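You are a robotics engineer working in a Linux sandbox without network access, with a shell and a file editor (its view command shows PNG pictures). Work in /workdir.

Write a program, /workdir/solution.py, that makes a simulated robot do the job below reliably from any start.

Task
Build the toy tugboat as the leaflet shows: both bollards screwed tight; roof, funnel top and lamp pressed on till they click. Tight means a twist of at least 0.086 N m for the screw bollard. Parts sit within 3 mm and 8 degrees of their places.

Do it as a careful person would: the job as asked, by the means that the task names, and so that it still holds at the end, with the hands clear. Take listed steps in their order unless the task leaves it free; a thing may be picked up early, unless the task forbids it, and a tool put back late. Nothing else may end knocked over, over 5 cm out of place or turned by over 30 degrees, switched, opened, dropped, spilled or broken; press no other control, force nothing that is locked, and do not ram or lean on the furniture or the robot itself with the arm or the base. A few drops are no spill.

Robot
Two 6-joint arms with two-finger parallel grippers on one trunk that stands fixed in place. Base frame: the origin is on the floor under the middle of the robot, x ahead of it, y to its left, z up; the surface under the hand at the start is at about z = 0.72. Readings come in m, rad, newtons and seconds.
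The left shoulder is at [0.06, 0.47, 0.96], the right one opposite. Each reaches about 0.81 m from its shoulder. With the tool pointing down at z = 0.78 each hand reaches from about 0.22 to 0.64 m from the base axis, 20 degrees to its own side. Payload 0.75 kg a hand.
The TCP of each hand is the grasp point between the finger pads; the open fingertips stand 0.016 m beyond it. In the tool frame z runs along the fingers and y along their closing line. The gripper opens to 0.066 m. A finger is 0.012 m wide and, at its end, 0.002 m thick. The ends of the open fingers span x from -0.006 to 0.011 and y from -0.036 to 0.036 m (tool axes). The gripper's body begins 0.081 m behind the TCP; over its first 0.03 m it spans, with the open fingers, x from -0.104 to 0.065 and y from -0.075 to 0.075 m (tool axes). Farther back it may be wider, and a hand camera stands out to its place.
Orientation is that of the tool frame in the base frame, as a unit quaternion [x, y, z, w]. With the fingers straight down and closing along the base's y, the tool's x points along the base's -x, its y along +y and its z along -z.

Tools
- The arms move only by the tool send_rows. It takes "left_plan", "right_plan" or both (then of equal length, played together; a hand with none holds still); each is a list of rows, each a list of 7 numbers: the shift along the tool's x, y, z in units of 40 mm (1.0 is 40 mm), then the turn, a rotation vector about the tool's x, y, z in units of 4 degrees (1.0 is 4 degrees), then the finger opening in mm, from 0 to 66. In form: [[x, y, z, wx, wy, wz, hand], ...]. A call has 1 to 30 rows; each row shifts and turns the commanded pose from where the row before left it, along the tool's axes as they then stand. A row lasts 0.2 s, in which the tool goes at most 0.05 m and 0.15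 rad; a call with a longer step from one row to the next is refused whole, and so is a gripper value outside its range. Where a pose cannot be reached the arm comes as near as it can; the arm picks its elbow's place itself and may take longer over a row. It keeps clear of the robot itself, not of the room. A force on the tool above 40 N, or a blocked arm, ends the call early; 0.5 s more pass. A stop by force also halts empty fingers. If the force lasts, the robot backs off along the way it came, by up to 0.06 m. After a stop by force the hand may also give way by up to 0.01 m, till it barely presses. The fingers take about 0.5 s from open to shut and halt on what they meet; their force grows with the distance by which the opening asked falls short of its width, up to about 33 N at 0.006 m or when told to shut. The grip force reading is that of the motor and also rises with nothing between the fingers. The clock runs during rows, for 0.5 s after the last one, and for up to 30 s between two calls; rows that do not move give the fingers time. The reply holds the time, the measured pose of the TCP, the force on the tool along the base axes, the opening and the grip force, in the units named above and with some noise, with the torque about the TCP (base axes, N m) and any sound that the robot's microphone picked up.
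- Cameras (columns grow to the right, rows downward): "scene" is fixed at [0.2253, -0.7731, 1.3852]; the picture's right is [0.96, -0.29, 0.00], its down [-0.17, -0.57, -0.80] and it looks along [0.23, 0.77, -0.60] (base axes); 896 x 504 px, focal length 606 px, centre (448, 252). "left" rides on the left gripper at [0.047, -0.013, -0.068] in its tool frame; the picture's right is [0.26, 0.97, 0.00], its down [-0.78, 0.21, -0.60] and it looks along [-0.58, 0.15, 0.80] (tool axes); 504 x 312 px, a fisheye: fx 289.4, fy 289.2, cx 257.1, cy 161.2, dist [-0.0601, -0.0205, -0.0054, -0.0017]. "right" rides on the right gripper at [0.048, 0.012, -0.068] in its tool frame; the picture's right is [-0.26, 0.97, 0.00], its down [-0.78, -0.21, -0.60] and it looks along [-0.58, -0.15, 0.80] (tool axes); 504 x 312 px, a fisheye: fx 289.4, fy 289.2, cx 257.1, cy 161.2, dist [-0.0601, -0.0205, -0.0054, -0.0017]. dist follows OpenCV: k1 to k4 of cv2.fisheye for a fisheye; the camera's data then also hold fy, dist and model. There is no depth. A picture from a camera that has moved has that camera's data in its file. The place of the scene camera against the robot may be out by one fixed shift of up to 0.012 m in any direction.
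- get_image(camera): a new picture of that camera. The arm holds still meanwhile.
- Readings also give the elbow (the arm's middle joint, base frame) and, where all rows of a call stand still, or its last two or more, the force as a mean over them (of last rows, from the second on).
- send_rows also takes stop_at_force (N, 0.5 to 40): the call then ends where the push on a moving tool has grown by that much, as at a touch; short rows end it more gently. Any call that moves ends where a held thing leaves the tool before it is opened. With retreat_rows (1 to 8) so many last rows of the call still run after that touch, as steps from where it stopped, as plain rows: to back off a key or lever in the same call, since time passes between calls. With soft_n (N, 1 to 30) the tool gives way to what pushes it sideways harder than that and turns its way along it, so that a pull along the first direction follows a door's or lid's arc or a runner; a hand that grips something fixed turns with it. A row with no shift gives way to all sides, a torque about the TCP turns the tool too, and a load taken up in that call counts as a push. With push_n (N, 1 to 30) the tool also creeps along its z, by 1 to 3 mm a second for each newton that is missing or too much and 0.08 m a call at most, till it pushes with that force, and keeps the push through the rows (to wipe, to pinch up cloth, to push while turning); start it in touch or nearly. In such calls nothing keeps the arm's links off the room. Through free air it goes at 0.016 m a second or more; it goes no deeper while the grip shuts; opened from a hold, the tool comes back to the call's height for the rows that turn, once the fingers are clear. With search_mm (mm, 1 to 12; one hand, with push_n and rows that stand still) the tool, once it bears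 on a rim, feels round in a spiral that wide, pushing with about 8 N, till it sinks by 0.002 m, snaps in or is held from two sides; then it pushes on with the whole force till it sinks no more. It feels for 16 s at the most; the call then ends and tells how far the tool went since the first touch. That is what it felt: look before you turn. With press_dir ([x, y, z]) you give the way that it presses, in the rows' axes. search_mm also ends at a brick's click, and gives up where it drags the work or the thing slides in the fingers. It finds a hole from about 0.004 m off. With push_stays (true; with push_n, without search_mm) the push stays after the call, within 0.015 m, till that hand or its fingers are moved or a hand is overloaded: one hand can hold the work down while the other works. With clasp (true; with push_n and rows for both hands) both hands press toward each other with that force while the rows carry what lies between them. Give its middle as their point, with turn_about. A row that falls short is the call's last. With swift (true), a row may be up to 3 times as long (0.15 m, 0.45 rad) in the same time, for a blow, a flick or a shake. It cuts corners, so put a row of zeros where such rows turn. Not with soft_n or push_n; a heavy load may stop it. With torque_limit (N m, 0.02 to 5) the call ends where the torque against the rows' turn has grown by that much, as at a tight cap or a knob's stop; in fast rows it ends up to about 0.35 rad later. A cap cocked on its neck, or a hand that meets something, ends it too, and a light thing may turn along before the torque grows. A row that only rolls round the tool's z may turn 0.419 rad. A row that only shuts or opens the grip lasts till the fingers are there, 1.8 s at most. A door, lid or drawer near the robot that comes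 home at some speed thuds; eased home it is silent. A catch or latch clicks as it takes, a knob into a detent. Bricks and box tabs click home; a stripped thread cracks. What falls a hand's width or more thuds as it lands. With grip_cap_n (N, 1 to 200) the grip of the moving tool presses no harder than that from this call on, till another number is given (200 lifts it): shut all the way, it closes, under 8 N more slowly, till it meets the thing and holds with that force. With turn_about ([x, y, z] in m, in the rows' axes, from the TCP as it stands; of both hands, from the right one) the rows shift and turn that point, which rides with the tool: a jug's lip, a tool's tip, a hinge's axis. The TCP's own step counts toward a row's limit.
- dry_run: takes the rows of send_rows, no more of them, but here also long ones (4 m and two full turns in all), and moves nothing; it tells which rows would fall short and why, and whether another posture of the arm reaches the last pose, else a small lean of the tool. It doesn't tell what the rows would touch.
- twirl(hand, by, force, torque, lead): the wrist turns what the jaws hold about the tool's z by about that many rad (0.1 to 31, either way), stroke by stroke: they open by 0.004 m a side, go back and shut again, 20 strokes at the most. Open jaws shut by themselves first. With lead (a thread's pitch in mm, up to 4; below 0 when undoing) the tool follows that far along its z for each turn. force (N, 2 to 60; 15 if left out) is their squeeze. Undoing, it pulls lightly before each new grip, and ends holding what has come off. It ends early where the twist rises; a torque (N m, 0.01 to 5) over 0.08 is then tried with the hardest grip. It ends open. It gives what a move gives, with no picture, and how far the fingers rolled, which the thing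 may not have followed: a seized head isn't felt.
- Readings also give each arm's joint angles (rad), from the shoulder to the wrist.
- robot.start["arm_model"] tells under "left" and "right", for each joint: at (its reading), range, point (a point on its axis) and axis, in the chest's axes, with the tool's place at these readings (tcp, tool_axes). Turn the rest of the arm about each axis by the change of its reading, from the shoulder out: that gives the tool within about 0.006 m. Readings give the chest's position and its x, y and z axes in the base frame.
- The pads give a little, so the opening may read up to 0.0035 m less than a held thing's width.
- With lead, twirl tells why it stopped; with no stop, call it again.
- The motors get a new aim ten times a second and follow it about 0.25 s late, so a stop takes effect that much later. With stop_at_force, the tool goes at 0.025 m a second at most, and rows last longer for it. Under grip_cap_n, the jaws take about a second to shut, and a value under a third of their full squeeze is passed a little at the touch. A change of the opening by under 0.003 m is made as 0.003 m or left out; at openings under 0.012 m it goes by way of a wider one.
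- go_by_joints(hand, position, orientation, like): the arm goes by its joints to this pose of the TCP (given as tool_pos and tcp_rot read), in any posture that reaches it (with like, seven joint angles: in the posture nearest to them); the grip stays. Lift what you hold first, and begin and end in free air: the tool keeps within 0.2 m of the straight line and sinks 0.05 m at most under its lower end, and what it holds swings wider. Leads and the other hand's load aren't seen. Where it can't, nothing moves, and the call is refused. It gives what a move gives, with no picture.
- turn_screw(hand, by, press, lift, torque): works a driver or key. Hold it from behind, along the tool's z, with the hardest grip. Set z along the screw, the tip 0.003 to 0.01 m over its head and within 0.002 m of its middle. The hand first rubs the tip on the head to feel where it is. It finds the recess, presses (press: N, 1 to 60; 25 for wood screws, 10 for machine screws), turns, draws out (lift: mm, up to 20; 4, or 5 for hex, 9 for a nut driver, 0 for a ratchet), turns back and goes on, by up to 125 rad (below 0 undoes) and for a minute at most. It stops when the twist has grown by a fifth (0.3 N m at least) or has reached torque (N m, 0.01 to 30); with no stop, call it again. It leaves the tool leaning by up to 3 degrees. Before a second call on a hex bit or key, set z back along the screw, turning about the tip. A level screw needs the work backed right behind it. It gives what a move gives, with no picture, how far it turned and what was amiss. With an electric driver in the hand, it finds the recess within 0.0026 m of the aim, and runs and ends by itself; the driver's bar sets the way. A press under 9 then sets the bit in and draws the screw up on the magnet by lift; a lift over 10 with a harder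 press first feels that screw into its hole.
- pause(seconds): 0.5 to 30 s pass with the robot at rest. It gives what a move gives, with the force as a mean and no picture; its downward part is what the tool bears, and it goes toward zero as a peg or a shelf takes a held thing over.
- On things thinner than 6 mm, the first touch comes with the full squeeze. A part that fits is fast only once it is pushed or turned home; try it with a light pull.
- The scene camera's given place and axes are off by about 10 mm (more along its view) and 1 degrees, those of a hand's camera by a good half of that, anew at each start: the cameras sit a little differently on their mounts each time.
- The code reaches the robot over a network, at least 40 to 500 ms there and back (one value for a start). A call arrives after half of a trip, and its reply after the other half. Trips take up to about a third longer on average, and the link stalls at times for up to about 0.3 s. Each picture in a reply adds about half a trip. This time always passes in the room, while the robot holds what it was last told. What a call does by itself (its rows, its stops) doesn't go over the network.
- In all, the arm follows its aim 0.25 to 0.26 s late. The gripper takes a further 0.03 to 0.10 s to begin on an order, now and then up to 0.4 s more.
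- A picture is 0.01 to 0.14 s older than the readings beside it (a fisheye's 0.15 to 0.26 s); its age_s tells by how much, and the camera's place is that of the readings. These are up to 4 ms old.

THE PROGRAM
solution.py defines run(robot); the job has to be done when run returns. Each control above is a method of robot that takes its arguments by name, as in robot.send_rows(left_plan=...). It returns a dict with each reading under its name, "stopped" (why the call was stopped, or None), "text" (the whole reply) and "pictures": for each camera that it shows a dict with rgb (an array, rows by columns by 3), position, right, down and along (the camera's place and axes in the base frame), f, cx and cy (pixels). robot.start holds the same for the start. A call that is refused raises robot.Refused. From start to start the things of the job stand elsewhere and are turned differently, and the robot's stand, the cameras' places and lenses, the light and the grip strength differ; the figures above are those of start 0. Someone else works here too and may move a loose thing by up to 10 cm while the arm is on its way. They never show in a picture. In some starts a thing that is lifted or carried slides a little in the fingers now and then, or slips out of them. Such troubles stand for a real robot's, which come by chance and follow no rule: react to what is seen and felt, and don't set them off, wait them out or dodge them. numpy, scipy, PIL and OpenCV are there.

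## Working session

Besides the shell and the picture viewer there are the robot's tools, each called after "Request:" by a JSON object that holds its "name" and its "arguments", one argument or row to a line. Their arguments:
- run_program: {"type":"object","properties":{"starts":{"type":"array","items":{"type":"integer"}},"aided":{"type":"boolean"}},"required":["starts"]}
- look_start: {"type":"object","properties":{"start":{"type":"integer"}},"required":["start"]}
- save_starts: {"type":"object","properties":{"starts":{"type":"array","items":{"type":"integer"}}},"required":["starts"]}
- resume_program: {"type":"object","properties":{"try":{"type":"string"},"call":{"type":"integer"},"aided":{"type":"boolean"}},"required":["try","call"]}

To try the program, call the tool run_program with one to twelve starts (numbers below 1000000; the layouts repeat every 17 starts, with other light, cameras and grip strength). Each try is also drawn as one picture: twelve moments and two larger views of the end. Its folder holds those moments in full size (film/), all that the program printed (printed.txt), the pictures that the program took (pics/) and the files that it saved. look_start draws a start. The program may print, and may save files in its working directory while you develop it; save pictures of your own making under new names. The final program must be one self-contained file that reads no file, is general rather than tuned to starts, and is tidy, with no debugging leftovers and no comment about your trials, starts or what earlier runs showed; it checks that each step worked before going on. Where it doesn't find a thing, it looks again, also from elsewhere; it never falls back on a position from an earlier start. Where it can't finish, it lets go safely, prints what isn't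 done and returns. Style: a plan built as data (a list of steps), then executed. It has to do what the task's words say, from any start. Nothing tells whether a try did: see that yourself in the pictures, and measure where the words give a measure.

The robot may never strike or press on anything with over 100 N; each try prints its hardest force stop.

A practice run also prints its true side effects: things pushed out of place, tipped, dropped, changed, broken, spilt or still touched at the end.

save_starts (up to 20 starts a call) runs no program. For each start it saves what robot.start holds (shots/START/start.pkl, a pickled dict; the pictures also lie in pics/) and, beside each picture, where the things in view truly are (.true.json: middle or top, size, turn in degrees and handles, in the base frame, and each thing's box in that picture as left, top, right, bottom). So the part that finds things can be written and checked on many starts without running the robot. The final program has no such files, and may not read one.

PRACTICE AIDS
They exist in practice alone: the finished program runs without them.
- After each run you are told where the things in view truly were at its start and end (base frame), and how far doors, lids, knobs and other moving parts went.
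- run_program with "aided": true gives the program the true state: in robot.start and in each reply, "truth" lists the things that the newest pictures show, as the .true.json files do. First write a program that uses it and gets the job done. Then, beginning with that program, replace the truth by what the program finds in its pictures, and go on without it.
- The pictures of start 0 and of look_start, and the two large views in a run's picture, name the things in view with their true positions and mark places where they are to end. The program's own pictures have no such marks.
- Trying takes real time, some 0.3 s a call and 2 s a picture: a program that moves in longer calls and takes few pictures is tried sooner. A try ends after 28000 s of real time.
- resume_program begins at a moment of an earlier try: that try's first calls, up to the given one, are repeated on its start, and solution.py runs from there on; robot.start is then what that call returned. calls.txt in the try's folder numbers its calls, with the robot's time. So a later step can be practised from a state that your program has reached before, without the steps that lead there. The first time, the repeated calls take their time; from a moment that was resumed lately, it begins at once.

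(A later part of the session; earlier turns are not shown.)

```bash
cd /workdir; cat src/steps.py src/job.py src/plan.py
```

```text
from plan import *
# ---------------------------------------------------------------- the plan

class Step:
    """A part to be fitted: on which part and where, how deep it goes in, and which of its points have to meet."""

    def __init__(self, name, kind, host, at, depth, fasten=None, marks=((0, 0, 0),), yaw=0.0, rests=0.0):
        self.name, self.kind, self.host, self.fasten, self.rests = name, kind, host, fasten, rests * MM
        self.offset, self.depth, self.marks = frame(np.array(at) * MM, rot_z(yaw)), depth * MM, np.array(marks) * MM


def corners(length, width):
    return level(oblong(length, width), 0)


STEPS = [
    Step("aft ballast weight", WEIGHT, "hull", (POCKETS[0], 0, FLOOR), 4.4, marks=corners(14, 14)),
    Step("fore ballast weight", WEIGHT, "hull", (POCKETS[1], 0, FLOOR), 4.4, marks=corners(14, 14)),
    Step("deck", DECK_PLATE, "hull", (-0.75, 0, RIM), 20.5, marks=[(x, 0, 0) for x in HOLES]),
    Step("aft bollard", BOLLARD, "hull", (STUDS[0], 0, RIM + DECK), 14.6, "screw", rests=7.6),
    Step("fore bollard", BOLLARD, "hull", (STUDS[1], 0, RIM + DECK), 14.6, "screw", rests=7.6),
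    Step("port barrel", BARREL, "deck", (*CUP, DECK), 6.4),
    Step("starboard barrel", BARREL, "deck", (CUP[0], -CUP[1], DECK), 6.4),
    Step("port life ring", LIFE_RING, "deck", (*PEG, DECK), 11.1),
    Step("starboard life ring", LIFE_RING, "deck", (PEG[0], -PEG[1], DECK), 11.1),
    Step("cabin", CABIN_BOX, "deck", (0.15, 0, DECK), 12.6, marks=corners(45, 23)),
    Step("lower red funnel ring", RED_RING, "cabin", (POST, 0, CABIN), 51.5),
    Step("white funnel ring", WHITE_RING, "cabin", (POST, 0, CABIN + RING), 51.5 - RING),
    Step("upper red funnel ring", RED_RING, "cabin", (POST, 0, CABIN + 2 * RING), 51.5 - 2 * RING),
    Step("funnel top", FUNNEL_TOP, "cabin", (POST, 0, CABIN + 3 * RING + 0.8), 50.7 - 3 * RING, "press", rests=2.5),
    Step("wheelhouse", WHEELHOUSE, "cabin", (26.95, 0, CABIN), 7.2, marks=corners(16, 19)),
    Step("roof", ROOF_PLATE, "wheelhouse", (0, 0, HOUSE), 5.3, "press", corners(18, 21), rests=2.5),
    Step("mast", MAST, "roof", (0, 0, ROOF), 11.7),
    Step("pennant", PENNANT, "mast", (0, 0, 26), 40.7, yaw=np.pi),
    Step("lamp", LAMP, "mast", (0, 0, 57.2), 9.5, "press", rests=4),
    Step("paddle wheel", WHEEL, "hull", FORK, 27.0, marks=[(0, y, 0) for y in (-27, 27)]),
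]
from work import *
# ---------------------------------------------------------------- the job

TRIES = 7


class Job:
    """Works through the plan, and keeps count of the parts that are fitted."""

    def __init__(self, robot):
        self.link = Link(robot)
        self.bench = Bench(self.link)
        self.hand, self.fitted, self.astray = Hand(self.bench), {}, []

    @property
    def undone(self):
        return [step for step in STEPS if self.fitted.get(step.name) not in self.bench.parts]

    def seat(self, step):
        return self.fitted[step.host].pose @ step.offset

    def persist(self, name, action, *arguments):
        """Do something, and after a setback get clear and take it up anew."""
        for count in range(TRIES):
            try:
                if count:
                    self.hand.recover()
                return action(*arguments)
            except Setback as trouble:
                note('!! setback', name, str(trouble))  #DEV
                print(f"{name}: {trouble}")
        raise Setback(f"{name} keeps going wrong")

    def survey(self):
        self.bench.survey()
        self.fitted["hull"] = self.bench.hull

    def shift(self, part, move, coming=()):
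        """Make a planned move, but push a part that is too hemmed in for it; tells whether the part is now in the hand."""
        bench, hand = self.bench, self.hand
        stroke = plan_push(bench, part, coming) if pick_toll(bench, part, bench.ground(part)) > CRAMPED else None
        if stroke:
            note(part.kind.name, 'push', stroke.arm.side, np.degrees(np.pi - lean(stroke.tool)), stroke.tip / MM, stroke.shift / MM, 'toll', stroke.toll, 'at', (carry(stroke.tool, stroke.tip) - part.middle) / MM)  #DEV
            hand.push(part, stroke)
        elif np.isfinite(move.toll):
            note(part.kind.name, move.arm.side, 'tilt', np.degrees(np.arctan2(-(part.pose @ move.tool)[2, 0], -(part.pose @ move.tool)[2, 2])), 'toll', move.toll, 'relay' * (move.relay is not None))  #DEV
            hand.take(move)
            if move.relay is not None:
                hand.set_down(move.relay)
        elif not coming:
            raise Setback(f"there is no way to grip the {part.kind.name}")
        return hand.part is part

    def clear_the_way(self):
        """Move the parts that would be hard to reach by the time they are needed."""
        bench, built = self.bench, {"hull": self.bench.hull}
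        for index, step in enumerate(STEPS):
            seat, coming = built[step.host].pose @ step.offset, list(built.values())
            used = [part for part in bench.parts if not part.fitted and all(part.kind is not later.kind for later in STEPS[index:])]
            for _ in range(9):
                bench.seek()
                tolls = {part: pick_toll(bench, part, bench.ground(part, *used, coming=coming)) for part in bench.loose(step.kind)}
                for part in [part for part, toll in tolls.items() if toll > 6][:2]:
                    if tolls[part] > min(pick_toll(bench, part, bench.ground(part)) + 4, CRAMPED):
                        self.shift(part, plan_move(bench, part, seat, step.depth + 0.015, coming), coming)
                        break
                else:
                    break
            built[step.name] = Part(step.kind, seat)

    def fetch(self, step):
        """Get a part for a step into the hand, in a grip that suits its seat."""
        bench = self.bench
        for _ in range(8):
            bench.seek(everywhere=not bench.loose(step.kind))
            moves = [plan_move(bench, part, self.seat(step), step.depth + 0.015) for part in bench.loose(step.kind)]
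            if not moves:
                raise Setback(f"no {step.kind.name} is to be seen")
            move = min(moves, key=lambda move: move.toll)
            if self.shift(move.part, move):
                return move.part
        raise Setback(f"the {step.kind.name} cannot be gripped the right way")

    def sits(self, part, step, *starts):
        """Look whether a part is in its seat; one that has yet to be screwed down may be on its way there."""
        seat, above = self.seat(step), step.rests * (step.fasten == "screw")
        return self.hand.sits(part, seat, (*starts, lifted(seat, above or min(step.depth, 5 * MM))), above)

    def in_place(self, step):
        """The part that an earlier attempt has left in the seat or let fall into it, if there is one."""
        bench, seat = self.bench, self.seat(step)
        if step.kind in bench.missing and any(np.linalg.norm((lead - seat[:3, 3])[:2]) < 0.04 for lead in bench.leads):
            bench.add(Part(step.kind, seat))
        for part in bench.loose(step.kind):
            if part.misfit(seat)[0] < 4 * MM:
                self.hand.face(part)
                if self.sits(part, step, part.pose) and step.fasten != "press":
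                    return part

    def carry_out(self, step):
        note('STEP', step.name)  #DEV
        hand, part = self.hand, self.in_place(step)
        if not part:
            part = self.fetch(step)
            went_in = hand.put(step, lambda: self.seat(step), self.fitted[step.host])
            hand.let_go()
            if not self.sits(part, step, part.pose):
                raise Setback(f"the {step.kind.name} does not sit in its place")
            if step.fasten == "press" and not went_in:
                raise Setback(f"the {step.kind.name} did not click")
        if step.fasten == "screw":
            hand.screw(part, self.seat(step))
            if not hand.sits(part, self.seat(step), (lifted(self.seat(step), 4 * MM),)):
                raise Setback("the bollard is not right down")
        part.pose, part.fitted, self.fitted[step.name] = self.seat(step), True, part

    def inspect(self):
        """Look the boat over from both sides; a part that has left its place counts as lost."""
        bench, hand, shots = self.bench, self.hand, []
        for hand.arm in bench.arms:
            ground, eyes = bench.ground(), []
            for _ in range(2):
                joints = viewpoint(hand.arm, ground, bench.hull.pose[:3, 3] + (0, 0.02, 0.09), 0.25, eyes, 0.8)
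                if joints is not None:
                    bench.travel(hand.arm, joints, ground)
                    shots.append(hand.look())
                    eyes.append(shots[-1].camera[:3, 3])
        note('inspect', *shots)  #DEV
        self.astray = []
        for step in STEPS:
            part = self.fitted[step.name]
            seat = part.pose
            worth, count = merit(shots, bench.parts, part, SEATED)
            note('  ', step.name, worth, count, np.array(part.misfit(seat)) / (MM, MM, np.pi / 180))  #DEV
            if count > 40 and (worth < LIKELY or (np.array(part.misfit(seat)) > (3 * MM, 3 * MM, 0.14)).any()):
                hand.face(part)
                if not hand.sits(part, seat, (part.pose,)):
                    self.astray.append(step)
            part.pose = seat

    def build(self):
        self.persist("survey", self.survey)
        self.persist("clearing the way", self.clear_the_way)
        for _ in range(2):
            for step in self.undone:
                self.persist(step.name, self.carry_out, step)
            self.persist("inspection", self.inspect)
            if not self.undone:
                break

    def wind_up(self):
        self.hand.recover()
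        for arm in self.bench.arms:
            self.bench.park(arm)


def run(robot):
    job = Job(robot)
    for action in (job.build, lambda: job.persist("winding up", job.wind_up)):
        try:
            action()
        except Setback as trouble:
            print(f"Giving up: {trouble}.")
    faults = [step.name for step in STEPS if step in job.undone + job.astray]
    print(f"Not done: {', '.join(faults)}." if faults else "The tugboat is built.")
from bench import *
# ---------------------------------------------------------------- choosing grips

FINGER_TOLL = np.array([np.inf, 14, 6, 2, 0.7, 0.2, 0])
PALM_TOLL = np.array([np.inf, np.inf, 30, 10, 4, 1, 0])
RELAY_TOLL, HOOK_TOLL, CRAMPED, SWING_STEP = 7.0, 4.0, 10.0, 0.1
STROKES = ((40 * MM, 5 * MM, 0.0), (22 * MM, 3.3 * MM, 4.0))
FINGER_END = FINGERS[1].skin(2 * MM)
FINGER_END = FINGER_END[FINGER_END[:, 2] > 2 * MM]
PUSH_TURNS = np.array([tool_turn(yaw, tilt) @ rot_z(roll) for yaw in np.radians(range(-70, 71, 10))
                       for tilt in np.radians(range(0, 66, 5)) for roll in np.radians(range(-180, 180, 15))])
PICK_GAP, RELEASE_GAP, PICK_RISE = 4 * MM, 2 * MM, 30 * MM


def strain(arm, tools):
    """The toll for holding the tool in some poses; it grows near the ends of the joints' travel and near poses that failed."""
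    joints = arm.joints_at(tools)
    near = np.stack([(joints[..., 1] - 1.12) / 0.11, (0.75 - joints[..., 2]) / 0.39, (0.7 - joints[..., 4]) / 0.44,
                     (joints[..., 4] - 1.7) / 0.4, (np.abs(joints[..., 3]) - 1.3) / 1.1, (np.abs(joints[..., 5]) - 2.2) / 0.75], -1)
    toll = 4 * (np.maximum(near, 0) ** 2).sum(-1) + 3 * (1 + tools[..., 2, 2]) + 0.05 * joints[..., 5] ** 2
    for pose in arm.shunned:
        close = np.linalg.norm(tools[..., :2, 3] - pose[:2, 3], axis=-1) < 0.02
        toll += 4 * close * np.exp(-((tools[..., :3, :3] - pose[:3, :3]) ** 2).sum((-1, -2)) / 0.2)
    return np.where(((joints > JOINT_LOW) & (joints < JOINT_HIGH)).all(-1), toll, np.inf)


class Grips:
    """Ways to hold a part: poses of the tool in the part's frame, each with a width and a toll."""

    def __init__(self, kind, given=None):
        given = given or [(tool, pinch.width, pinch.toll) for pinch in kind.pinches for tool in pinch.tools]
        self.kind, self.twins = kind, np.array(kind.twins)
        self.tools, self.widths, self.tolls = map(np.array, zip(*given))

    def possible(self, pose):
        """The pairs of a twin and a grip in which the hand comes from above and keeps clear of the part itself."""
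        part = Part(self.kind, frame(rot=pose[:3, :3]))
        tools = part.pose @ self.twins[:, None] @ self.tools
        twin, grip = np.nonzero((tools[..., 2, 2] < -0.2) & (np.abs(tools[..., 2, 1]) < 0.12))
        alone, toll = Ground([part], floor=-1, corner=(-0.17, -0.17), size=(340, 340)), self.tolls[grip].astype(float)
        for width in np.unique(self.widths[grip]):
            some, opening = self.widths[grip] == width, width + 2 * PICK_GAP
            poses = tools[twin[some], grip[some]]
            palm = np.concatenate([PALM_POINTS, PALM_POINTS * (1, -1, 1), paired(KNUCKLE_POINTS, opening)])
            toll[some] += PALM_TOLL[alone.room(poses, palm)] + np.where(alone.room(poses, paired(FINGER_POINTS, opening)), 0, np.inf)
        keep = np.isfinite(toll)
        return twin[keep], grip[keep], toll[keep]


class Station:
    """A part's pose, with the least toll and the best twin for each arm and grip there."""

    def __init__(self, arms, grips, pose, rise=PICK_RISE, gap=PICK_GAP, possible=None):
        self.arms, self.grips, self.pose, self.gap = arms, grips, pose, gap
        self.twin, self.grip, toll = possible or grips.possible(pose)
        self.tools = pose @ grips.twins[self.twin] @ grips.tools[self.grip]
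        self.tolls = np.array([toll + (strain(arm, self.tools) + strain(arm, lifted(self.tools, rise))) / 2 for arm in arms])

    def among(self, ground):
        """Add the toll for coming near other things."""
        for arm, tolls in zip(self.arms, self.tolls):
            for width in np.unique(self.grips.widths):
                some, opening = np.isfinite(tolls) & (self.grips.widths[self.grip] == width), width + 2 * self.gap
                tolls[some] += FINGER_TOLL[ground.room(self.tools[some], paired(FINGER_POINTS, opening))]
                some &= np.isfinite(tolls)
                tolls[some] += PALM_TOLL[ground.room(self.tools[some], palm_points(arm, opening))]
        return self

    @property
    def least(self):
        least = np.full((len(self.arms), len(self.grips.tools)), np.inf)
        for row, tolls in zip(least, self.tolls):
            np.minimum.at(row, self.grip, tolls)
        return least

    def best_twin(self, arm, grip):
        return self.grips.twins[self.twin[np.where(self.grip == grip, self.tolls[arm], np.inf).argmin()]]


class Move:
    """One carry of a part: by which arm, in which grip, and to which spot on the board if not to its seat."""

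    def __init__(self, part, start, end, relay=None, extra=0.0):
        tolls = start.least + end.least
        arm, grip = np.unravel_index(tolls.argmin(), tolls.shape)
        self.part, self.relay, self.toll = part, relay, tolls.min() + extra
        if np.isfinite(self.toll):
            self.arm, self.width = start.arms[arm], start.grips.widths[grip]
            self.tool = start.best_twin(arm, grip) @ start.grips.tools[grip]


def free_spots(bench, ground, kind, rest):
    """Poses in which a part, lying as in `rest`, can be put down on the board with room around it."""
    on_end = abs(rest[2, 2]) > 0.9
    yaws = np.radians(np.arange(0, 360 / kind.repeats if on_end else 360, 30))
    rest = frame(rot=rest[:3, :3])
    rest = shifted(rest, -UP * carry(rest, kind.shape.vertices)[:, 2].min())
    places = [frame((x, y, 0), rot_z(yaw)) for x in np.arange(-0.28, 0.281, 0.035) for y in np.arange(-0.15, 0.151, 0.03) for yaw in yaws]
    places = np.array(places) @ rest
    corners = np.array(list(np.ndindex(2, 2, 2))) * (kind.shape.high - kind.shape.low) + kind.shape.low
    placed = corners @ places[:, :3, :3].transpose(0, 2, 1) + places[:, None, :3, 3]
    poses = bench.board.pose @ places[(np.abs(placed[..., :2]) < BOARD.shape.high[:2] - 8 * MM).all((1, 2))]
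    return poses[ground.room(lifted(poses, 0.014), kind.shape.skin(7 * MM)) == AMPLE]


def best_spot(bench, ground, grips, arms, rests, toll_of, limit=np.inf):
    """The spot on the board for which `toll_of` its station is least."""
    stations = []
    for rest in rests:
        possible = grips.possible(rest)
        stations += [Station(arms, grips, pose, possible=possible) for pose in free_spots(bench, ground, grips.kind, rest)]
    bounds, best = [toll_of(station) for station in stations], (limit, None)
    for index in np.argsort(bounds)[:60]:
        if bounds[index] < best[0] - 0.5:
            best = min(best, (toll_of(stations[index].among(ground)), stations[index]), key=lambda pair: pair[0])
    return best[1]


def pick_toll(bench, part, ground):
    return Station(bench.arms, Grips(part.kind), part.pose).among(ground).least.min()


def plan_move(bench, part, seat, rise, coming=()):
    """The best next move of a part toward its seat: straight there, or to a spot where it can be gripped anew.

    With parts that are `coming` before it, the move is to a spot that they leave within reach."""
    grips, ground, arms = Grips(part.kind), bench.ground(part), bench.arms
    later = bench.ground(part, coming=coming) if coming else ground
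    start, end = Station(arms, grips, part.pose).among(ground), Station(arms, grips, seat, rise, RELEASE_GAP).among(later)
    move, first, last = Move(part, start, end, extra=np.inf if coming else 0.0), start.least, end.least
    limit = move.toll - RELAY_TOLL
    if limit > first.min() + last.min() + 1:
        rests = [rest for rest in part.kind.rests if rest[2, 2] > 0.9 or abs(rest[2, 2]) < 0.5 and not part.upright]
        for onward in (lambda least: (least + last).min(), lambda least: 50 + np.minimum(least.min(1), 9).sum()):
            spot = best_spot(bench, later, grips, arms, rests, lambda spot: (spot.least + first).min() + onward(spot.least), limit)
            if spot is not None:
                return Move(part, start, spot, spot.pose, RELAY_TOLL + onward(spot.least))
    return move


def push_ends(bench, part, coming):
    """The shifts along the board that take a part to where it can be gripped, with their tolls, the best first."""
    ground, later, grips = bench.ground(part), bench.ground(part, coming=coming), Grips(part.kind)
    skin, ends = part.shape.skin(4 * MM), []
    poses = [spun(part.pose, turn, part.middle) for turn in ((0,) if part.kind.repeats == ROUND and part.upright else (-0.25, 0.25))]
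    possible = [grips.possible(pose) for pose in poses]

    def toll_at(shift, ground):
        return max(Station(bench.arms, grips, shifted(pose, shift), possible=ways).among(ground).least.min()
                   for pose, ways in zip(poses, possible))

    for way in (rot_z(angle)[:, 0] for angle in np.radians(range(0, 360, 10))):
        before = np.inf
        for length in np.arange(0.02, 0.17, 0.015):
            room = ground.room(np.array([shifted(part.pose, way * gone + UP * 3 * MM) for gone in np.arange(0, length, 0.005)]), skin)
            on_board = np.abs(carry(inverse(bench.board.pose), part.middle + way * length)) < BOARD.shape.high - 0.01
            if room.min() < min(room[0], 3) or not on_board[:2].all():
                break
            toll = toll_at(way * length, later)
            if coming and toll > RELAY_TOLL:
                toll = min(toll, toll_at(way * length, ground) + RELAY_TOLL)
            ends.append((max(toll, min(before, toll + 10)) + 40 * length, way * length))
            if max(toll, before) < 3:
                break
            before = toll
    return sorted((end for end in ends if np.isfinite(end[0])), key=lambda end: end[0])


class Stroke:
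    """The best way for a fingertip to push a part a little way along the board, or to draw it by its hollow."""

    def __init__(self, arms, ground, part, shift, depth, limit):
        self.shift, self.depth, self.toll, self.arm = shift, depth, limit, None
        self.ground, self.alone = ground, Ground([part], floor=-1, corner=part.middle[:2] - 0.17, size=(340, 340))
        way, middle = unit(shift), np.append(part.middle[:2], part.top - depth)
        rear = middle + way * (((carry(part.pose, part.shape.vertices) - middle) @ way).min() - 2.5 * MM)
        for arm, side in ((arm, side) for side in (0, -1, 1) for arm in arms):
            opening = abs(side) * WIDE_OPEN
            ends = paired(FINGER_END, opening)
            ends, turns = ends[ends[:, 1] * side >= 0], rot_z(arm.bearing(middle)) @ PUSH_TURNS
            placed = ends @ turns.transpose(0, 2, 1)
            lowest = placed[..., 2].min(1)
            rise = placed[..., 2] - lowest[:, None]
            tips = ends[np.where(rise < depth, placed @ way, -1).argmax(1)]
            self.weigh(arm, opening, turns, tips, rear - np.outer(lowest, UP), 0.0)
            if part.kind.hollow and part.upright:
                tips = (rise < 2.5 * MM) @ ends / (rise < 2.5 * MM).sum(1, keepdims=True)
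                spare = part.kind.hollow - 2 * MM - (np.linalg.norm(ends - tips[:, None], axis=2) * (rise < 2.5 * MM)).max(1)
                spots = middle + np.outer(spare, way) - np.outer(lowest, UP)
                self.weigh(arm, opening, turns[spare > 0], tips[spare > 0], spots[spare > 0], HOOK_TOLL)

    def weigh(self, arm, opening, turns, tips, spots, extra):
        """Try turns of the tool, each with a tip over a spot and the tool's origin at the height of that spot."""
        tools = np.tile(np.eye(4), (len(turns), 1, 1))
        tools[:, :3, :3], tools[:, :3, 3] = turns, spots - (turns @ tips[..., None])[..., 0] * (1, 1, 0)
        tolls, fingers = np.zeros(len(tools)), paired(FINGER_POINTS, opening)
        for poses in (tools, tools + frame(self.shift) - np.eye(4)):
            toll = np.maximum(strain(arm, poses), strain(arm, lifted(poses, PICK_RISE))) + extra + (opening > 0)
            for table, points in ((FINGER_TOLL, fingers), (PALM_TOLL, palm_points(arm, opening))):
                some = np.maximum(toll, tolls) < self.toll
                toll[some] += table[self.ground.room(poses[some], points)]
            tolls = np.maximum(tolls, toll)
        some = np.flatnonzero(tolls < self.toll)
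        some = some[self.alone.room(lifted(tools[some], (self.depth + MM) * (extra > 0)), fingers) > 0]
        if len(some):
            best = some[tolls[some].argmin()]
            self.toll, self.arm, self.opening, self.tool, self.tip = tolls[best], arm, opening, tools[best], tips[best]


def plan_push(bench, part, coming=()):
    """The first of the strokes that take a part to where it can be gripped, or None."""
    ground, ends, best = bench.ground(part), push_ends(bench, part, coming), (np.inf, None)
    for first, depth, extra in STROKES:
        for end_toll, shift in ends[:8]:
            length, strokes = np.linalg.norm(shift), []
            stops = np.array([0, *np.linspace(min(first, length), length, int(max(length - first, 0) / STROKES[0][0] + 1.9))]) / length
            for start, stop in zip(stops, stops[1:]):
                there = Part(part.kind, shifted(part.pose, shift * start))
                strokes.append(Stroke(bench.arms, ground, there, shift * (stop - start), depth, best[0] - end_toll - extra - 0.5))
                if strokes[-1].arm is None:
                    break
            else:
                best = end_toll + extra + max(stroke.toll for stroke in strokes), strokes[0]
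    return best[1]


def plan_swing(arms, ground, centre, opening):
    """The longest clockwise swing of a hand round an upright line: the arm, and its poses at steps of SWING_STEP."""
    swings = []
    for arm, tilt in ((arm, tilt) for arm in arms for tilt in np.radians(range(-20, 56, 5))):
        yaws = arm.bearing(centre) + np.arange(np.pi, -np.pi, -SWING_STEP)
        poses = np.array([frame(centre, tool_turn(yaw, tilt)) @ frame(-PAD) for yaw in yaws])
        tolls = np.maximum(strain(arm, poses), strain(arm, lifted(poses, PICK_RISE)))
        good = np.flatnonzero(tolls < 5)
        good = good[(ground.room(poses[good], paired(FINGER_POINTS, opening)) > 3) & (ground.room(poses[good], palm_points(arm, opening)) > 4)]
        for run in np.split(good, np.flatnonzero(np.diff(good) > 1) + 1):
            spare = max(len(run) - int(np.pi / SWING_STEP), 0) // 2
            run = run[spare:len(run) - spare]
            if len(run) > 3:
                swings.append((len(run) * np.cos(tilt) - tolls[run].mean(), arm, poses[run]))
    if not swings:
        raise Setback("no hand can swing round the bollard")
    return max(swings, key=lambda swing: swing[0])[1:]
```

```bash
cd /workdir; cat src/bench.py src/space.py; cat dev/harness.py dev/aims.py dev/rec.py
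```

```text
from scene import *
# ---------------------------------------------------------------- what stands on the table

ROUGH = np.array([30 * MM, 30 * MM, 10 * MM, 0.04, 0.04, 0.3])
NEARBY = FLAT * (0.2, 0.2, 1, 1, 1, 0.3)
DRIFT = np.array([1.2 * MM] * 3 + [0.006] * 3)
OVERVIEWS = ((0.29, -5, 66), (0.33, 5, 30), (0.33, 5, 10), (0.38, 14, 66))
SURVEY = ((-0.1, 0.05), (0.07, 0.07), (0.04, 0.25), (-0.15, 0.25))
BOARD_IN_HULL = frame((-0.018, -0.06, 0))
UNKNOWN = Part(Kind("unknown", Shape().box((0, 800), (-600, 600), (0, 90), "table")), frame((0.1, 0, BOARD_TOP)))
SURE, FAIR, LIKELY = 0.9, 0.78, 0.68
NOTHING = np.zeros((0, 3))


def note(*a): pass  #DEV


def overlap(one, other):
    """Whether the middle of either part lies within the other."""
    inside = [carry(inverse(a.pose), b.middle) for a, b in ((one, other), (other, one))]
    return any(((point > part.shape.low - 2 * MM) & (point < part.shape.high + 2 * MM)).all()
               for point, part in zip(inside, (one, other)) if part.shape.radius < 0.1)


def play(part):
    """How far a part may stand from where it is thought to be."""
    turn = 0.35 * MM / part.shape.radius
    if part.kind in (HULL, BOARD):
        return np.array([0.15 * MM] * 3 + [turn / 2] * 3)
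    return np.array([0.5 * MM, 0.5 * MM, 0.3 * MM, turn, turn, turn]) * (1 if part.fitted else (1, 1, 0.7, 0.3, 0.3, 1))


def suspects(layers, shots, known, kind, rest, count):
    """Places where parts of this kind may lie in this way, each with its merit."""
    on_end, found = abs(kind.rests[rest][2, 2]) > 0.9, []
    turns = (0, np.pi) if kind.repeats == 1 or not on_end else (0, QUARTER) if kind.repeats == 2 else (0,)
    for score, pose in layers.guesses(kind, rest, count + 6):
        if score < 0.1 or len(found) > count and sum(worth > SURE for worth, _ in found) >= count:
            break
        parts = [Part(kind, spun(pose, turn, carry(pose, kind.shape.middle))) for turn in turns]
        trials = [(merit(nearest(shots, part.middle, 5), known, part, NEARBY)[0], part) for part in parts]
        found.append(max(trials, key=lambda trial: trial[0]))
    return found


class Bench:
    """All that is known of the things on the table, and the moves that serve to look at them."""

    def __init__(self, link):
        self.arms, self.parts, self.missing = link.arms, [], list(KIT)
        self.hull, self.board, self.leads = None, None, []

    def loose(self, kind):
        return [part for part in self.parts if part.kind is kind and not part.fitted]

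    def ground(self, *without, wary=False, coming=()):
        """The free space; a wary one also keeps above anything that has not been found."""
        wall = self.hull.pose[:2, 3] + (0.14, 0.05) if self.hull else (0.6, 0)
        return Ground([part for part in self.parts if part not in without] + [UNKNOWN] * wary + list(coming), wall)

    def travel(self, arm, joints, ground, load=NOTHING):
        """Take an arm, with the points of its load, to some joint angles; the other one makes way first."""
        other = self.arms[arm is self.arms[0]]
        if np.abs(other.joints - other.rest).max() > 0.1:
            self.park(other)
        self.go(arm, joints, ground, load)

    def climb(self, arm):
        """Raise an empty hand over all that may stand on the table unseen."""
        short = BOARD_TOP + UNKNOWN.shape.high[2] + 0.015 - carry(arm.pose, hand_points(arm, arm.opening))[:, 2].min()
        if short > 0.01:
            self.go(arm, raised(arm, arm.joints, arm.pose[2, 3] + short), self.ground())

    def park(self, arm):
        if self.missing:
            self.climb(arm)
        self.go(arm, arm.rest, self.ground(wary=bool(self.missing)))

    def go(self, arm, joints, ground, load=NOTHING):
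        if not arm.in_step:
            arm.get_in_step()
        arm.trim = np.eye(4)
        stops = [arm.joints] + route(arm, ground, joints, np.concatenate([hand_points(arm, arm.opening), load]))
        if len(stops) > 1:
            arm.follow(np.concatenate([arm.path_to(a, b) for a, b in zip(stops, stops[1:])]), settle=2)

    def look(self, arm, *doubtful, spread=DRIFT, host=None):
        """Take a picture, and correct the arm's reading by the parts in it that are not in doubt.

        The place of the `host` is corrected too, and a loose part that is plainly not there counts as lost."""
        shot = Shot(arm, arm.photograph())
        poses = {part: part.pose for part in self.parts if part not in doubtful}
        shares = register(shot, self.parts, {part: play(part) for part in poses}, spread, (8, 4, 2))
        shot.shares = {part: share for part, (share, count) in shares.items() if count >= 40}
        shot.moved = step_of(inverse(poses[host]) @ host.pose) if host else None  #DEV
        for part, pose in poses.items():
            part.pose = part.pose if part is host else pose
        arm.trim = shot.camera @ inverse(arm.mount) @ inverse(arm.pose) @ arm.trim
        shot.quality = np.median(list(shot.shares.values()) or [0])  #DEV
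        if np.median(list(shot.shares.values()) or [0]) > 0.45:
            for part, share in shot.shares.items():
                if share < 0.2 and not part.fitted and agreement([shot], around(self.parts, part), part) < 0.12:
                    note('  audit', part.kind.name, share, shot)  #DEV
                    self.lose(part)
        return shot

    def visit(self, arm, target, distances):
        """Bring the camera before a spot from several sides in turn."""
        ground, eyes = self.ground(wary=True), []
        self.climb(arm)
        for distance in distances:
            for further in (0.0, 0.04, 0.08, 0.13):
                joints = viewpoint(arm, ground, target, distance + further, eyes)
                if joints is not None:
                    self.travel(arm, joints, ground)
                    eyes.append((arm.pose @ arm.mount)[:3, 3])
                    yield
                    break

    def overview(self, arm, aside=0.0):
        shots = []
        for x, tilt, opening in OVERVIEWS:
            pose = frame((x, (aside - 0.03) * arm.mirror, 1.04), tool_turn(0, np.radians(tilt)))
            if not shots or np.abs(arm.joints_at(pose) - arm.joints).max() > 0.05:
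                self.travel(arm, arm.joints_at(pose), self.ground(wary=True))
            arm.set_grip(opening * MM)
            shots.append(Shot(arm, arm.photograph()))
        return shots

    def find_big(self, kind, shots, layers):
        """Find the hull or the deck in pictures that do not yet agree with each other."""
        pose, trials = layers.guesses(kind, 0, 1)[0][1], []
        for turn in (0, np.pi):
            parts = [Part(kind, spun(pose, turn, pose[:3, 3])) for _ in shots]
            scores = [np.prod(fit([shot], [part], [part], ROUGH, (20, 14, 10, 6, 3, 2))) for shot, part in zip(shots, parts)]
            trials.append((sum(scores), parts[np.argmax(scores)].pose))
        pose = max(trials, key=lambda trial: trial[0])[1]
        return Part(kind, frame((*pose[:2, 3], BOARD_TOP), rot_z(heading(pose))))

    def get_bearings(self, arm):
        """Calibrate an arm on the hull and the deck, from another place if they do not show well."""
        for aside in (0.0, -0.08, 0.06):
            arm.base, arm.zero = arm.shoulder.copy(), np.zeros(6)
            shots, parts = self.overview(arm, aside), self.parts
            if find_mount(arm, shots) < 0.5:
                continue
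            if not parts:
                layers = Layers(shots, [], (0.1, -0.4), (0.75, 0.4), 4 * MM, BOARD_TOP)
                parts = [self.find_big(kind, shots, layers) for kind in (HULL, DECK_PLATE)]
            for shot in shots:
                align(shot, parts)
            if np.median(calibrate(shots, parts, [] if self.parts else parts, (20, 14, 10, 7, 5, 3))) > 0.45:
                self.parts, self.hull, self.hull.fitted = parts, parts[0], True
                return shots
        raise Setback("the hull and the deck do not show")

    def survey(self):
        """Look the whole table over with both hands, calibrating them on the way, and find the parts."""
        self.parts, self.missing, self.hull, everything = [], list(KIT), None, []
        for arm in self.arms:
            shots = self.get_bearings(arm)
            for count, (ahead, aside) in enumerate(SURVEY):
                for _ in self.visit(arm, self.hull.pose[:3, 3] + (ahead, 0.015 - aside * arm.mirror, 0.01), (0.28, 0.22)):
                    shots.append(Shot(arm, arm.photograph()))
                    if count < 2:
                        align(shots[-1], self.parts)
                        calibrate(shots, self.parts, [], (10, 5))
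            everything += shots
        calibrate(everything, self.parts, self.parts, (8, 5, 3))
        self.board = Part(BOARD, self.hull.pose @ BOARD_IN_HULL)
        self.board.fitted = True
        self.parts.append(self.board)
        middle = self.hull.pose[:2, 3]
        for usual in (True, False):
            doubtful = self.search(everything, middle - (0.3, 0.42), middle + (0.2, 0.45), SURE, usual)
        self.quality = calibrate(everything, self.parts, self.parts, (5, 3, 2))
        self.check(doubtful)
        self.seek(everywhere=True)

    def search(self, shots, low, high, least, usual=False):
        """Find missing parts in pictures of a patch of the table, lying as they usually do or in any way; gives the doubtful finds."""
        if not self.missing or not shots:
            return []
        layers, doubtful = Layers(shots, self.parts, low, high, 2 * MM), []
        found = [suspect for kind in dict.fromkeys(self.missing) for rest in range(len(kind.rests))
                 if not usual or rest == (kind is LAMP)
                 for suspect in suspects(layers, shots, self.parts, kind, rest, self.missing.count(kind))]
        for worth, part in sorted(found, key=lambda suspect: -suspect[0]):
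            if worth > LIKELY - 0.15 and part.kind in self.missing and not any(overlap(part, other) for other in self.parts + doubtful):
                if worth > least:
                    part.merit = worth  #DEV
                    note('  found', part.kind.name, worth, part.middle / MM, np.degrees(lean(part.pose)))  #DEV
                    self.add(part)
                else:
                    note('  doubtful', part.kind.name, worth, part.middle / MM, np.degrees(lean(part.pose)))  #DEV
                    doubtful.append(part)
        return doubtful

    def search_round(self, spot, reach, distances, least):
        arms = self.arms[::1 if spot[1] < 0 else -1]
        for arm in arms:
            shots = [self.look(arm) for _ in self.visit(arm, spot, distances)]
            note('  seek', spot / MM, [kind.name for kind in self.missing], *shots)  #DEV
            if len(shots) > 1:
                return self.search(shots, spot[:2] - reach, spot[:2] + reach, least)
        return []

    def check(self, doubtful):
        """Take a close look at the likeliest of some doubtful finds."""
        for part in doubtful[:3]:
            if part.kind in self.missing:
                self.search_round(part.middle, part.shape.radius + 0.04, (0.2, 0.18, 0.18), FAIR)

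    def seek(self, everywhere=False):
        """Look for the missing parts where they were last seen, and then, if asked, all over the table."""
        spots = [self.hull.pose[:3, 3] + (x, y, 0.01) for y in (0.1, -0.08, 0.29, -0.27) for x in (-0.13, 0.07)] * everywhere
        while self.missing and (self.leads or spots):
            self.check(self.search_round((self.leads or spots).pop(0), 0.15, (0.28, 0.24, 0.22), SURE))
        self.leads = []

    def add(self, part):
        self.missing.remove(part.kind)
        self.parts.append(part)

    def lose(self, part, spot=None):
        """Forget where a part is, and note where to look for it first."""
        self.parts.remove(part)
        self.missing.append(part.kind)
        self.leads.append(np.append((part.middle if spot is None else spot)[:2], BOARD_TOP + 0.015))
from parts import *
# ---------------------------------------------------------------- free space

GAZE = unit([0.0, -0.33, 1.0])
MARGINS = ((0, 0.2), (1, 0.4), (2, 0.6), (4, 0.8), (7, 0.8), (12, 12.0))
AMPLE = len(MARGINS)
STAND_FRONT, STAND_TOP = 0.183, 0.84
HAND_BOXES = (((-28, 28), (-79, 79), (-115, -78)), ((-110, -20), (-29, 29), (-140, -84)),
              ((20, 70), (-5, 31), (-112, -62)), ((-35, 35), (-35, 35), (-230, -115)))
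KNUCKLE = ((-30, 29), (6, 30), (-81, -37))
FINGER_POINTS, KNUCKLE_POINTS = FINGERS[1].skin(3 * MM), Shape().box(*KNUCKLE, "finger").done().skin(9 * MM)
FINGER_POINTS = FINGER_POINTS[FINGER_POINTS[:, 2] > -0.04]
PALM_POINTS = np.concatenate([Shape().box(*box, "finger").done().skin(10 * MM) for box in HAND_BOXES])


def paired(points, opening):
    one = points + (0, opening / 2, 0)
    return np.concatenate([one, one * (1, -1, 1)])


def palm_points(arm, opening):
    return np.concatenate([PALM_POINTS * (1, arm.mirror, 1), paired(KNUCKLE_POINTS, opening)])


def hand_points(arm, opening):
    return np.concatenate([palm_points(arm, opening), paired(FINGER_POINTS, opening)])


def lifted(poses, by):
    return poses + frame(UP * by) - np.eye(4)


def height_map(parts, corner, cells, cell, floor):
    top = np.full(cells, floor, np.float32)
    faces = [carry(part.pose, part.shape.vertices)[part.shape.quads[part.shape.normals @ part.pose[2, :3] > 0.02]] for part in parts]
    for face in sorted((face for some in faces for face in some), key=lambda face: face[:, 2].max()):
        cv2.fillConvexPoly(top, np.round((face[:, :2] - corner)[:, ::-1] / cell * 16).astype(np.int32), float(face[:, 2].max()), shift=4)
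    return top


class Ground:
    """Height maps of all that stands on the table, each with a wider margin than the one before."""

    def __init__(self, parts, back_wall=(1, 0), floor=TABLE_TOP, corner=(0.1, -0.6), size=(800, 1200)):
        self.corner, self.size, self.floor = np.array(corner), np.array(size), floor
        top = height_map(parts, self.corner, size, MM, floor)
        beyond = corner[0] + np.arange(size[0]) * MM - back_wall[0]
        behind = np.abs(corner[1] + np.arange(size[1]) * MM - back_wall[1]) < 0.3
        top = np.maximum(top, floor + np.clip(1.75 * beyond, 0, 0.33)[:, None] * behind).astype(np.float32)
        if floor == TABLE_TOP:
            top[:int((STAND_FRONT - corner[0]) / MM)] = STAND_TOP
        maps, grown = [], 0
        for across, above in MARGINS:
            top = cv2.dilate(top, cv2.getStructuringElement(cv2.MORPH_ELLIPSE, (2 * (across - grown) + 1,) * 2))
            maps.append((top + np.float32(above * MM - floor)).astype(np.float16))
            grown = across
        self.maps = np.stack(maps, -1).reshape(-1, AMPLE)

    def cells(self, points):
        cell = np.clip(((points[..., :2] - self.corner) / MM + 0.5).astype(int), 0, self.size - 1)
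        return cell[..., 0] * self.size[1] + cell[..., 1]

    def room(self, poses, points):
        """For each pose, how many of the margins the points keep; 0 is a collision."""
        kept = np.zeros(len(poses), int)
        for start in range(0, len(poses), 100):
            some = poses[start:start + 100]
            placed = points @ some[:, :3, :3].transpose(0, 2, 1) + (some[:, None, :3, 3] - UP * self.floor)
            cells, kept[start:start + 100] = self.cells(placed), AMPLE
            pose, point = np.nonzero(self.maps[cells, -1] > placed[..., 2])
            np.minimum.at(kept, start + pose, (self.maps[cells[pose, point]] <= placed[pose, point, 2:]).sum(1))
        return kept

    def hides(self, target, eyes):
        """Whether something stands between a point and each of the eyes."""
        line = target + unit(eyes - target)[:, None] * np.arange(0.025, 0.12, 0.003)[:, None]
        return (self.maps[self.cells(line), 2] > line[..., 2] - self.floor).any(1)


def raised(arm, joints, height):
    """The joints that hold the tool at a height, drawn toward the shoulder as far as the reach demands."""
    pose = arm.pose_at(joints)
    lift, inward = max(height - pose[2, 3], 0), unit((arm.base[:3, 3] - pose[:3, 3]) * (1, 1, 0))
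    for ease, back in ((ease, back) for ease in (1, 0.7, 0.4, 0) for back in np.arange(0, 0.6 * lift + MM, 0.005)):
        turn = rot_of(vector_of(tool_turn(heading(pose) + np.pi, 0) @ pose[:3, :3].T) * (1 - ease))
        high = frame(pose[:3, 3] + UP * lift + inward * back, turn @ pose[:3, :3])
        if arm.reaches(high) and np.abs(arm.joints_at(high) - joints).max() < 1.5:
            return arm.joints_at(high)
    return joints


def route(arm, ground, goal, points):
    """The lowest series of joint angles that takes the points, which ride with the tool, clear to the goal."""
    start, best = arm.joints, None
    ends = [arm.pose_at(start), arm.pose_at(goal)]
    tight = ground.room(np.array(ends), points)
    for lift in (None, 0.0, 0.025, 0.05, 0.08, 0.12, 0.17, 0.23):
        stops = [start, goal]
        if lift is not None:
            stops[1:1] = [raised(arm, joints, max(end[2, 3] for end in ends) + lift) for joints in stops]
        poses = np.array([arm.pose_at(joints) for a, b in zip(stops, stops[1:])
                          for joints in np.linspace(a, b, int(np.abs(b - a).max() / 0.025) + 2)])
        due = np.full(len(poses), AMPLE)
        for end, room in zip(ends, tight):
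            if room < AMPLE:
                due = np.minimum(due, room + np.linalg.norm(poses[:, :3, 3] - end[:3, 3], axis=1) // 0.012)
        short = np.maximum(due - ground.room(poses, points), 0).max()
        if best is None or short < best[0]:
            best = short, stops
        if short == 0:
            break
    if best[0] > 2:
        raise Setback(f"the {arm.side} arm has no free way")
    stops = best[1]
    return [stop for before, stop in zip(stops, stops[1:]) if np.abs(stop - before).max() > 1e-3]


def viewpoint(arm, ground, target, distance, taken=(), slant=0.45):
    """Joint angles from which the hand's camera sees a point well, and from another side than the eyes in `taken`."""
    ahead, poses = arm.bearing(target), []
    for yaw, tilt in ((ahead + yaw, tilt) for yaw in np.radians(range(-150, 151, 15)) for tilt in np.radians(range(-40, 41, 10))):
        turn = tool_turn(yaw, tilt)
        poses.append(frame(target - turn @ carry(arm.mount, GAZE * distance), turn))
    poses = np.array(poses)
    poses = poses[arm.reaches(poses)]
    poses = poses[ground.room(lifted(poses, -0.015), hand_points(arm, WIDE_OPEN)) == AMPLE]
    if not len(poses):
        return None
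    eyes, joints = (poses @ arm.mount)[:, :3, 3], arm.joints_at(poses)
    sights = unit(eyes - target)
    cost = 4 * (np.arccos(sights[:, 2]) - slant) ** 2 + 0.25 * np.abs(joints - arm.joints).max(1) + 3 * ground.hides(target, eyes)
    cost += 0.3 * np.maximum(0.6 - joints[:, [2, 4]], 0).sum(1) / 0.3 + 0.1 * np.abs(joints[:, 5])
    for eye in taken:
        cost += 1.5 * np.exp(-0.5 * (np.linalg.norm(sights - unit(eye - target), axis=1) / 0.35) ** 2)
    return joints[cost.argmin()]
"""dev harness: logging, overlays and state pickles"""
import sys; sys.path[:0]=['/workdir/src','/workdir/dev','/workdir']
import job as jobmod,pickle,time,os,traceback
from job import *
from rec import Rec,TimeUp
from draw import overlay
np.set_printoptions(linewidth=250,suppress=True,legacy='1.25',precision=2)
U=np.array([MM]*3+[np.pi/180]*3)
KINDS={k.name:k for k in KIT+[HULL,DECK_PLATE,BOARD]}
class H: job=None; robot=None; base=0; log=None
def fmt(x):
    if isinstance(x,Shot):
        n=H.robot.n+H.base; B=H.job.bench
        cv2.imwrite(f'o{n:04d}.jpg',overlay(x.picture,x.camera,[(p.shape,p.pose) for p in B.parts]+x.hand(),reach=2,spacing=3.0)); 
        pickle.dump(dict(side=x.arm.side,camera=x.camera,mount=x.arm.mount,opening=x.opening,parts=[(p.kind.name,p.pose) for p in B.parts]),open(f'o{n:04d}.pkl','wb'))
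        return f'o{n:04d}'
    if isinstance(x,np.ndarray): return '['+' '.join(f'{v:.1f}' for v in (x/U if x.shape==(6,) else x.ravel()))+']'
    if isinstance(x,list): return '['+','.join(fmt(v) for v in x)+']'
    if isinstance(x,tuple): return '/'.join(fmt(v) for v in x)
    if isinstance(x,(float,np.floating)): return f'{x:.2f}'
    return str(x)
def note(*a):
    H.log and H.log.write(f'{H.robot.n+H.base:4d} '+' '.join(fmt(x) for x in a)+'\n'); H.log and H.log.flush()
for m in list(sys.modules.values()):
    if getattr(m,'__file__',None) and '/workdir/src' in m.__file__: m.note=note
def save(job,tag):
    B=job.bench; P=B.parts; ix=lambda p:None if p is None else P.index(p); n=H.robot.n+H.base
    st=dict(n=n,arms=[{k:v for k,v in a.__dict__.items() if k!='link'} for a in B.arms],parts=[(p.kind.name,p.pose,p.fitted) for p in P],missing=[k.name for k in B.missing],
        hull=ix(B.hull),board=ix(B.board),leads=B.leads,done={k:ix(p) for k,p in job.fitted.items() if p in P},hand={k:v for k,v in job.hand.__dict__.items() if k not in('bench','arm','part')},arm=job.hand.arm and job.hand.arm.side,part=ix(job.hand.part))
    pickle.dump(st,open(f'state{n:04d}.pkl','wb')); note('== saved',tag)
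def restore(job,path):
    st=pickle.load(open(path,'rb')); B=job.bench; H.base=st['n']
    for a,d in zip(B.arms,st['arms']): a.__dict__.update(d)
    B.parts=[Part(KINDS[k],p) for k,p,f in st['parts']]
    for p,x in zip(B.parts,st['parts']): p.fitted=x[2]
    g=lambda i:None if i is None else B.parts[i]
    B.missing=[KINDS[k] for k in st['missing']]; B.hull,B.board=g(st['hull']),g(st['board']); B.leads=st.get('leads',[]); job.fitted={k:g(i) for k,i in st['done'].items()}
    job.hand.__dict__.update(st['hand']); job.hand.part=g(st['part']); job.hand.arm=st['arm'] and [a for a in B.arms if a.side==st['arm']][0]
def begin(robot,state=None):
    H.robot=Rec(robot); H.log=open('log.txt','w'); H.job=job=Job(H.robot)
    if state: restore(job,state)
    open('base','w').write(str(H.base))
    return job
def dev_run(robot,skip=(),limit=100,state=None,until=None):
    """the real job, but a failed step does not end it"""
    job=begin(robot,state); H.robot.limit=time.time()+limit*60; t0=time.time()
    STEPS[:]=[s for s in STEPS if not any(k in s.name for k in skip)]
    if until: del STEPS[[s.name for s in STEPS].index(until)+1:]
    real=job.persist; bad=[]
    def persist(name,action,*a):
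        if state and name in('survey','clearing the way'): return
        if a and a[0].host not in job.fitted or name in bad: return
        if name=='inspection': STEPS[:]=[s for s in STEPS if s.name in job.fitted]
        try: real(name,action,*a)
        except Exception as e:
            note('!!!! FAILED',name,str(e) if isinstance(e,Setback) else traceback.format_exc()); print('FAILED',name,repr(e)[:200]); bad.append(name)
            if name=='survey' or len(bad)>4: raise TimeUp()
            try: job.hand.recover()
            except Exception: note('!!!! recover',traceback.format_exc()); raise TimeUp()
        note('time',name,round(job.link.reply['clock']),'real',round(time.time()-t0),'cpu',round(time.process_time())); save(job,name)
    job.persist=persist
    try: job.build(); persist('winding up',job.wind_up)
    except TimeUp: print('TIME UP')
    print('undone',[s.name for s in job.undone],'astray',[s.name for s in job.astray])
"""joint aims and joints per call"""
from harness import *
from rec import records
import glob
class L: pass
def trace(run):
    run=os.path.basename(sorted(glob.glob(f'/workdir/runs/{run}*'))[0]); R=records(run); link=L(); link.reply=R[0][3]
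    arms={s:Arm(link,s) for s in('right','left')}; T={s:linkage(a.joints)[2] for s,a in arms.items()}; out=[]
    for n,name,kw,r in R[1:]:
        if name=='go_by_joints': s=kw['hand']; T[s]=inverse(arms[s].shoulder)@frame(kw['position'],Rotation.from_quat(kw['orientation']).as_matrix())
        elif name=='send_rows':
            s='left' if 'left_plan' in kw else 'right'
            for row in kw[s+'_plan']: T[s]=T[s]@nudge(np.r_[np.array(row[:3])*0.04,np.radians(row[3:6])*4])
        else: continue
        a=arms[s]; a.read(r)
        if r['stopped']: T[s]=linkage(a.joints)[2]
        out.append(dict(n=n,side=s,aim=joints_for(T[s]),q=a.joints.copy(),F=a.force,rows=len(kw.get(s+'_plan',[])),pos=linkage(a.joints)[2][:3,3],r=r,kw=kw))
    return out
if __name__=='__main__':
    O=trace(sys.argv[1]); lo,hi=int(sys.argv[2]),int(sys.argv[3]); last={}
    f=lambda v:' '.join(f'{x:6.1f}' for x in v)
    for o in O:
        p=last.get(o['side'],o); last[o['side']]=o
        if lo<=o['n']<=hi: print(o['n'],o['side'][0],f"{o['rows']:2d}",'daim',f((o['aim']-p['aim'])[:5]*1e3),'| dq',f((o['q']-p['q'])[:5]*1e3),'| lag',f((o['q']-o['aim'])[:5]*1e3),'| dp',f((o['pos']-p['pos'])*1e3))
    print(o['q'])
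import pickle,numpy as np,os,time
class TimeUp(BaseException): pass
class Rec:
    """records calls; rgb is left to the run's pics folder"""
    def __init__(s,robot):
        s.robot=robot; s.start=robot.start; s.Refused=robot.Refused; s.n=0; s.limit=1e18; s.f=open('rec.pkl','wb'); s._put('start',{},robot.start)
    def _put(s,name,kw,r):
        r=dict(r)
        if 'pictures' in r: r['pictures']={c:{k:v for k,v in p.items() if k!='rgb'} for c,p in r['pictures'].items()}
        pickle.dump((s.n,name,kw,r),s.f); s.f.flush()
    def note(s,*a): pickle.dump((s.n,'note',a,{}),s.f); s.f.flush()
    def __getattr__(s,name):
        def f(**kw):
            if time.time()>s.limit or os.path.exists('/workdir/STOP'): raise TimeUp()
            s.n+=1; r=getattr(s.robot,name)(**kw); s._put(name,kw,r); return r
        return f
def records(run):
    out=[]
    with open(f'/workdir/runs/{run}/rec.pkl','rb') as f:
        while True:
            try: out.append(pickle.load(f))
            except Exception: return out
```

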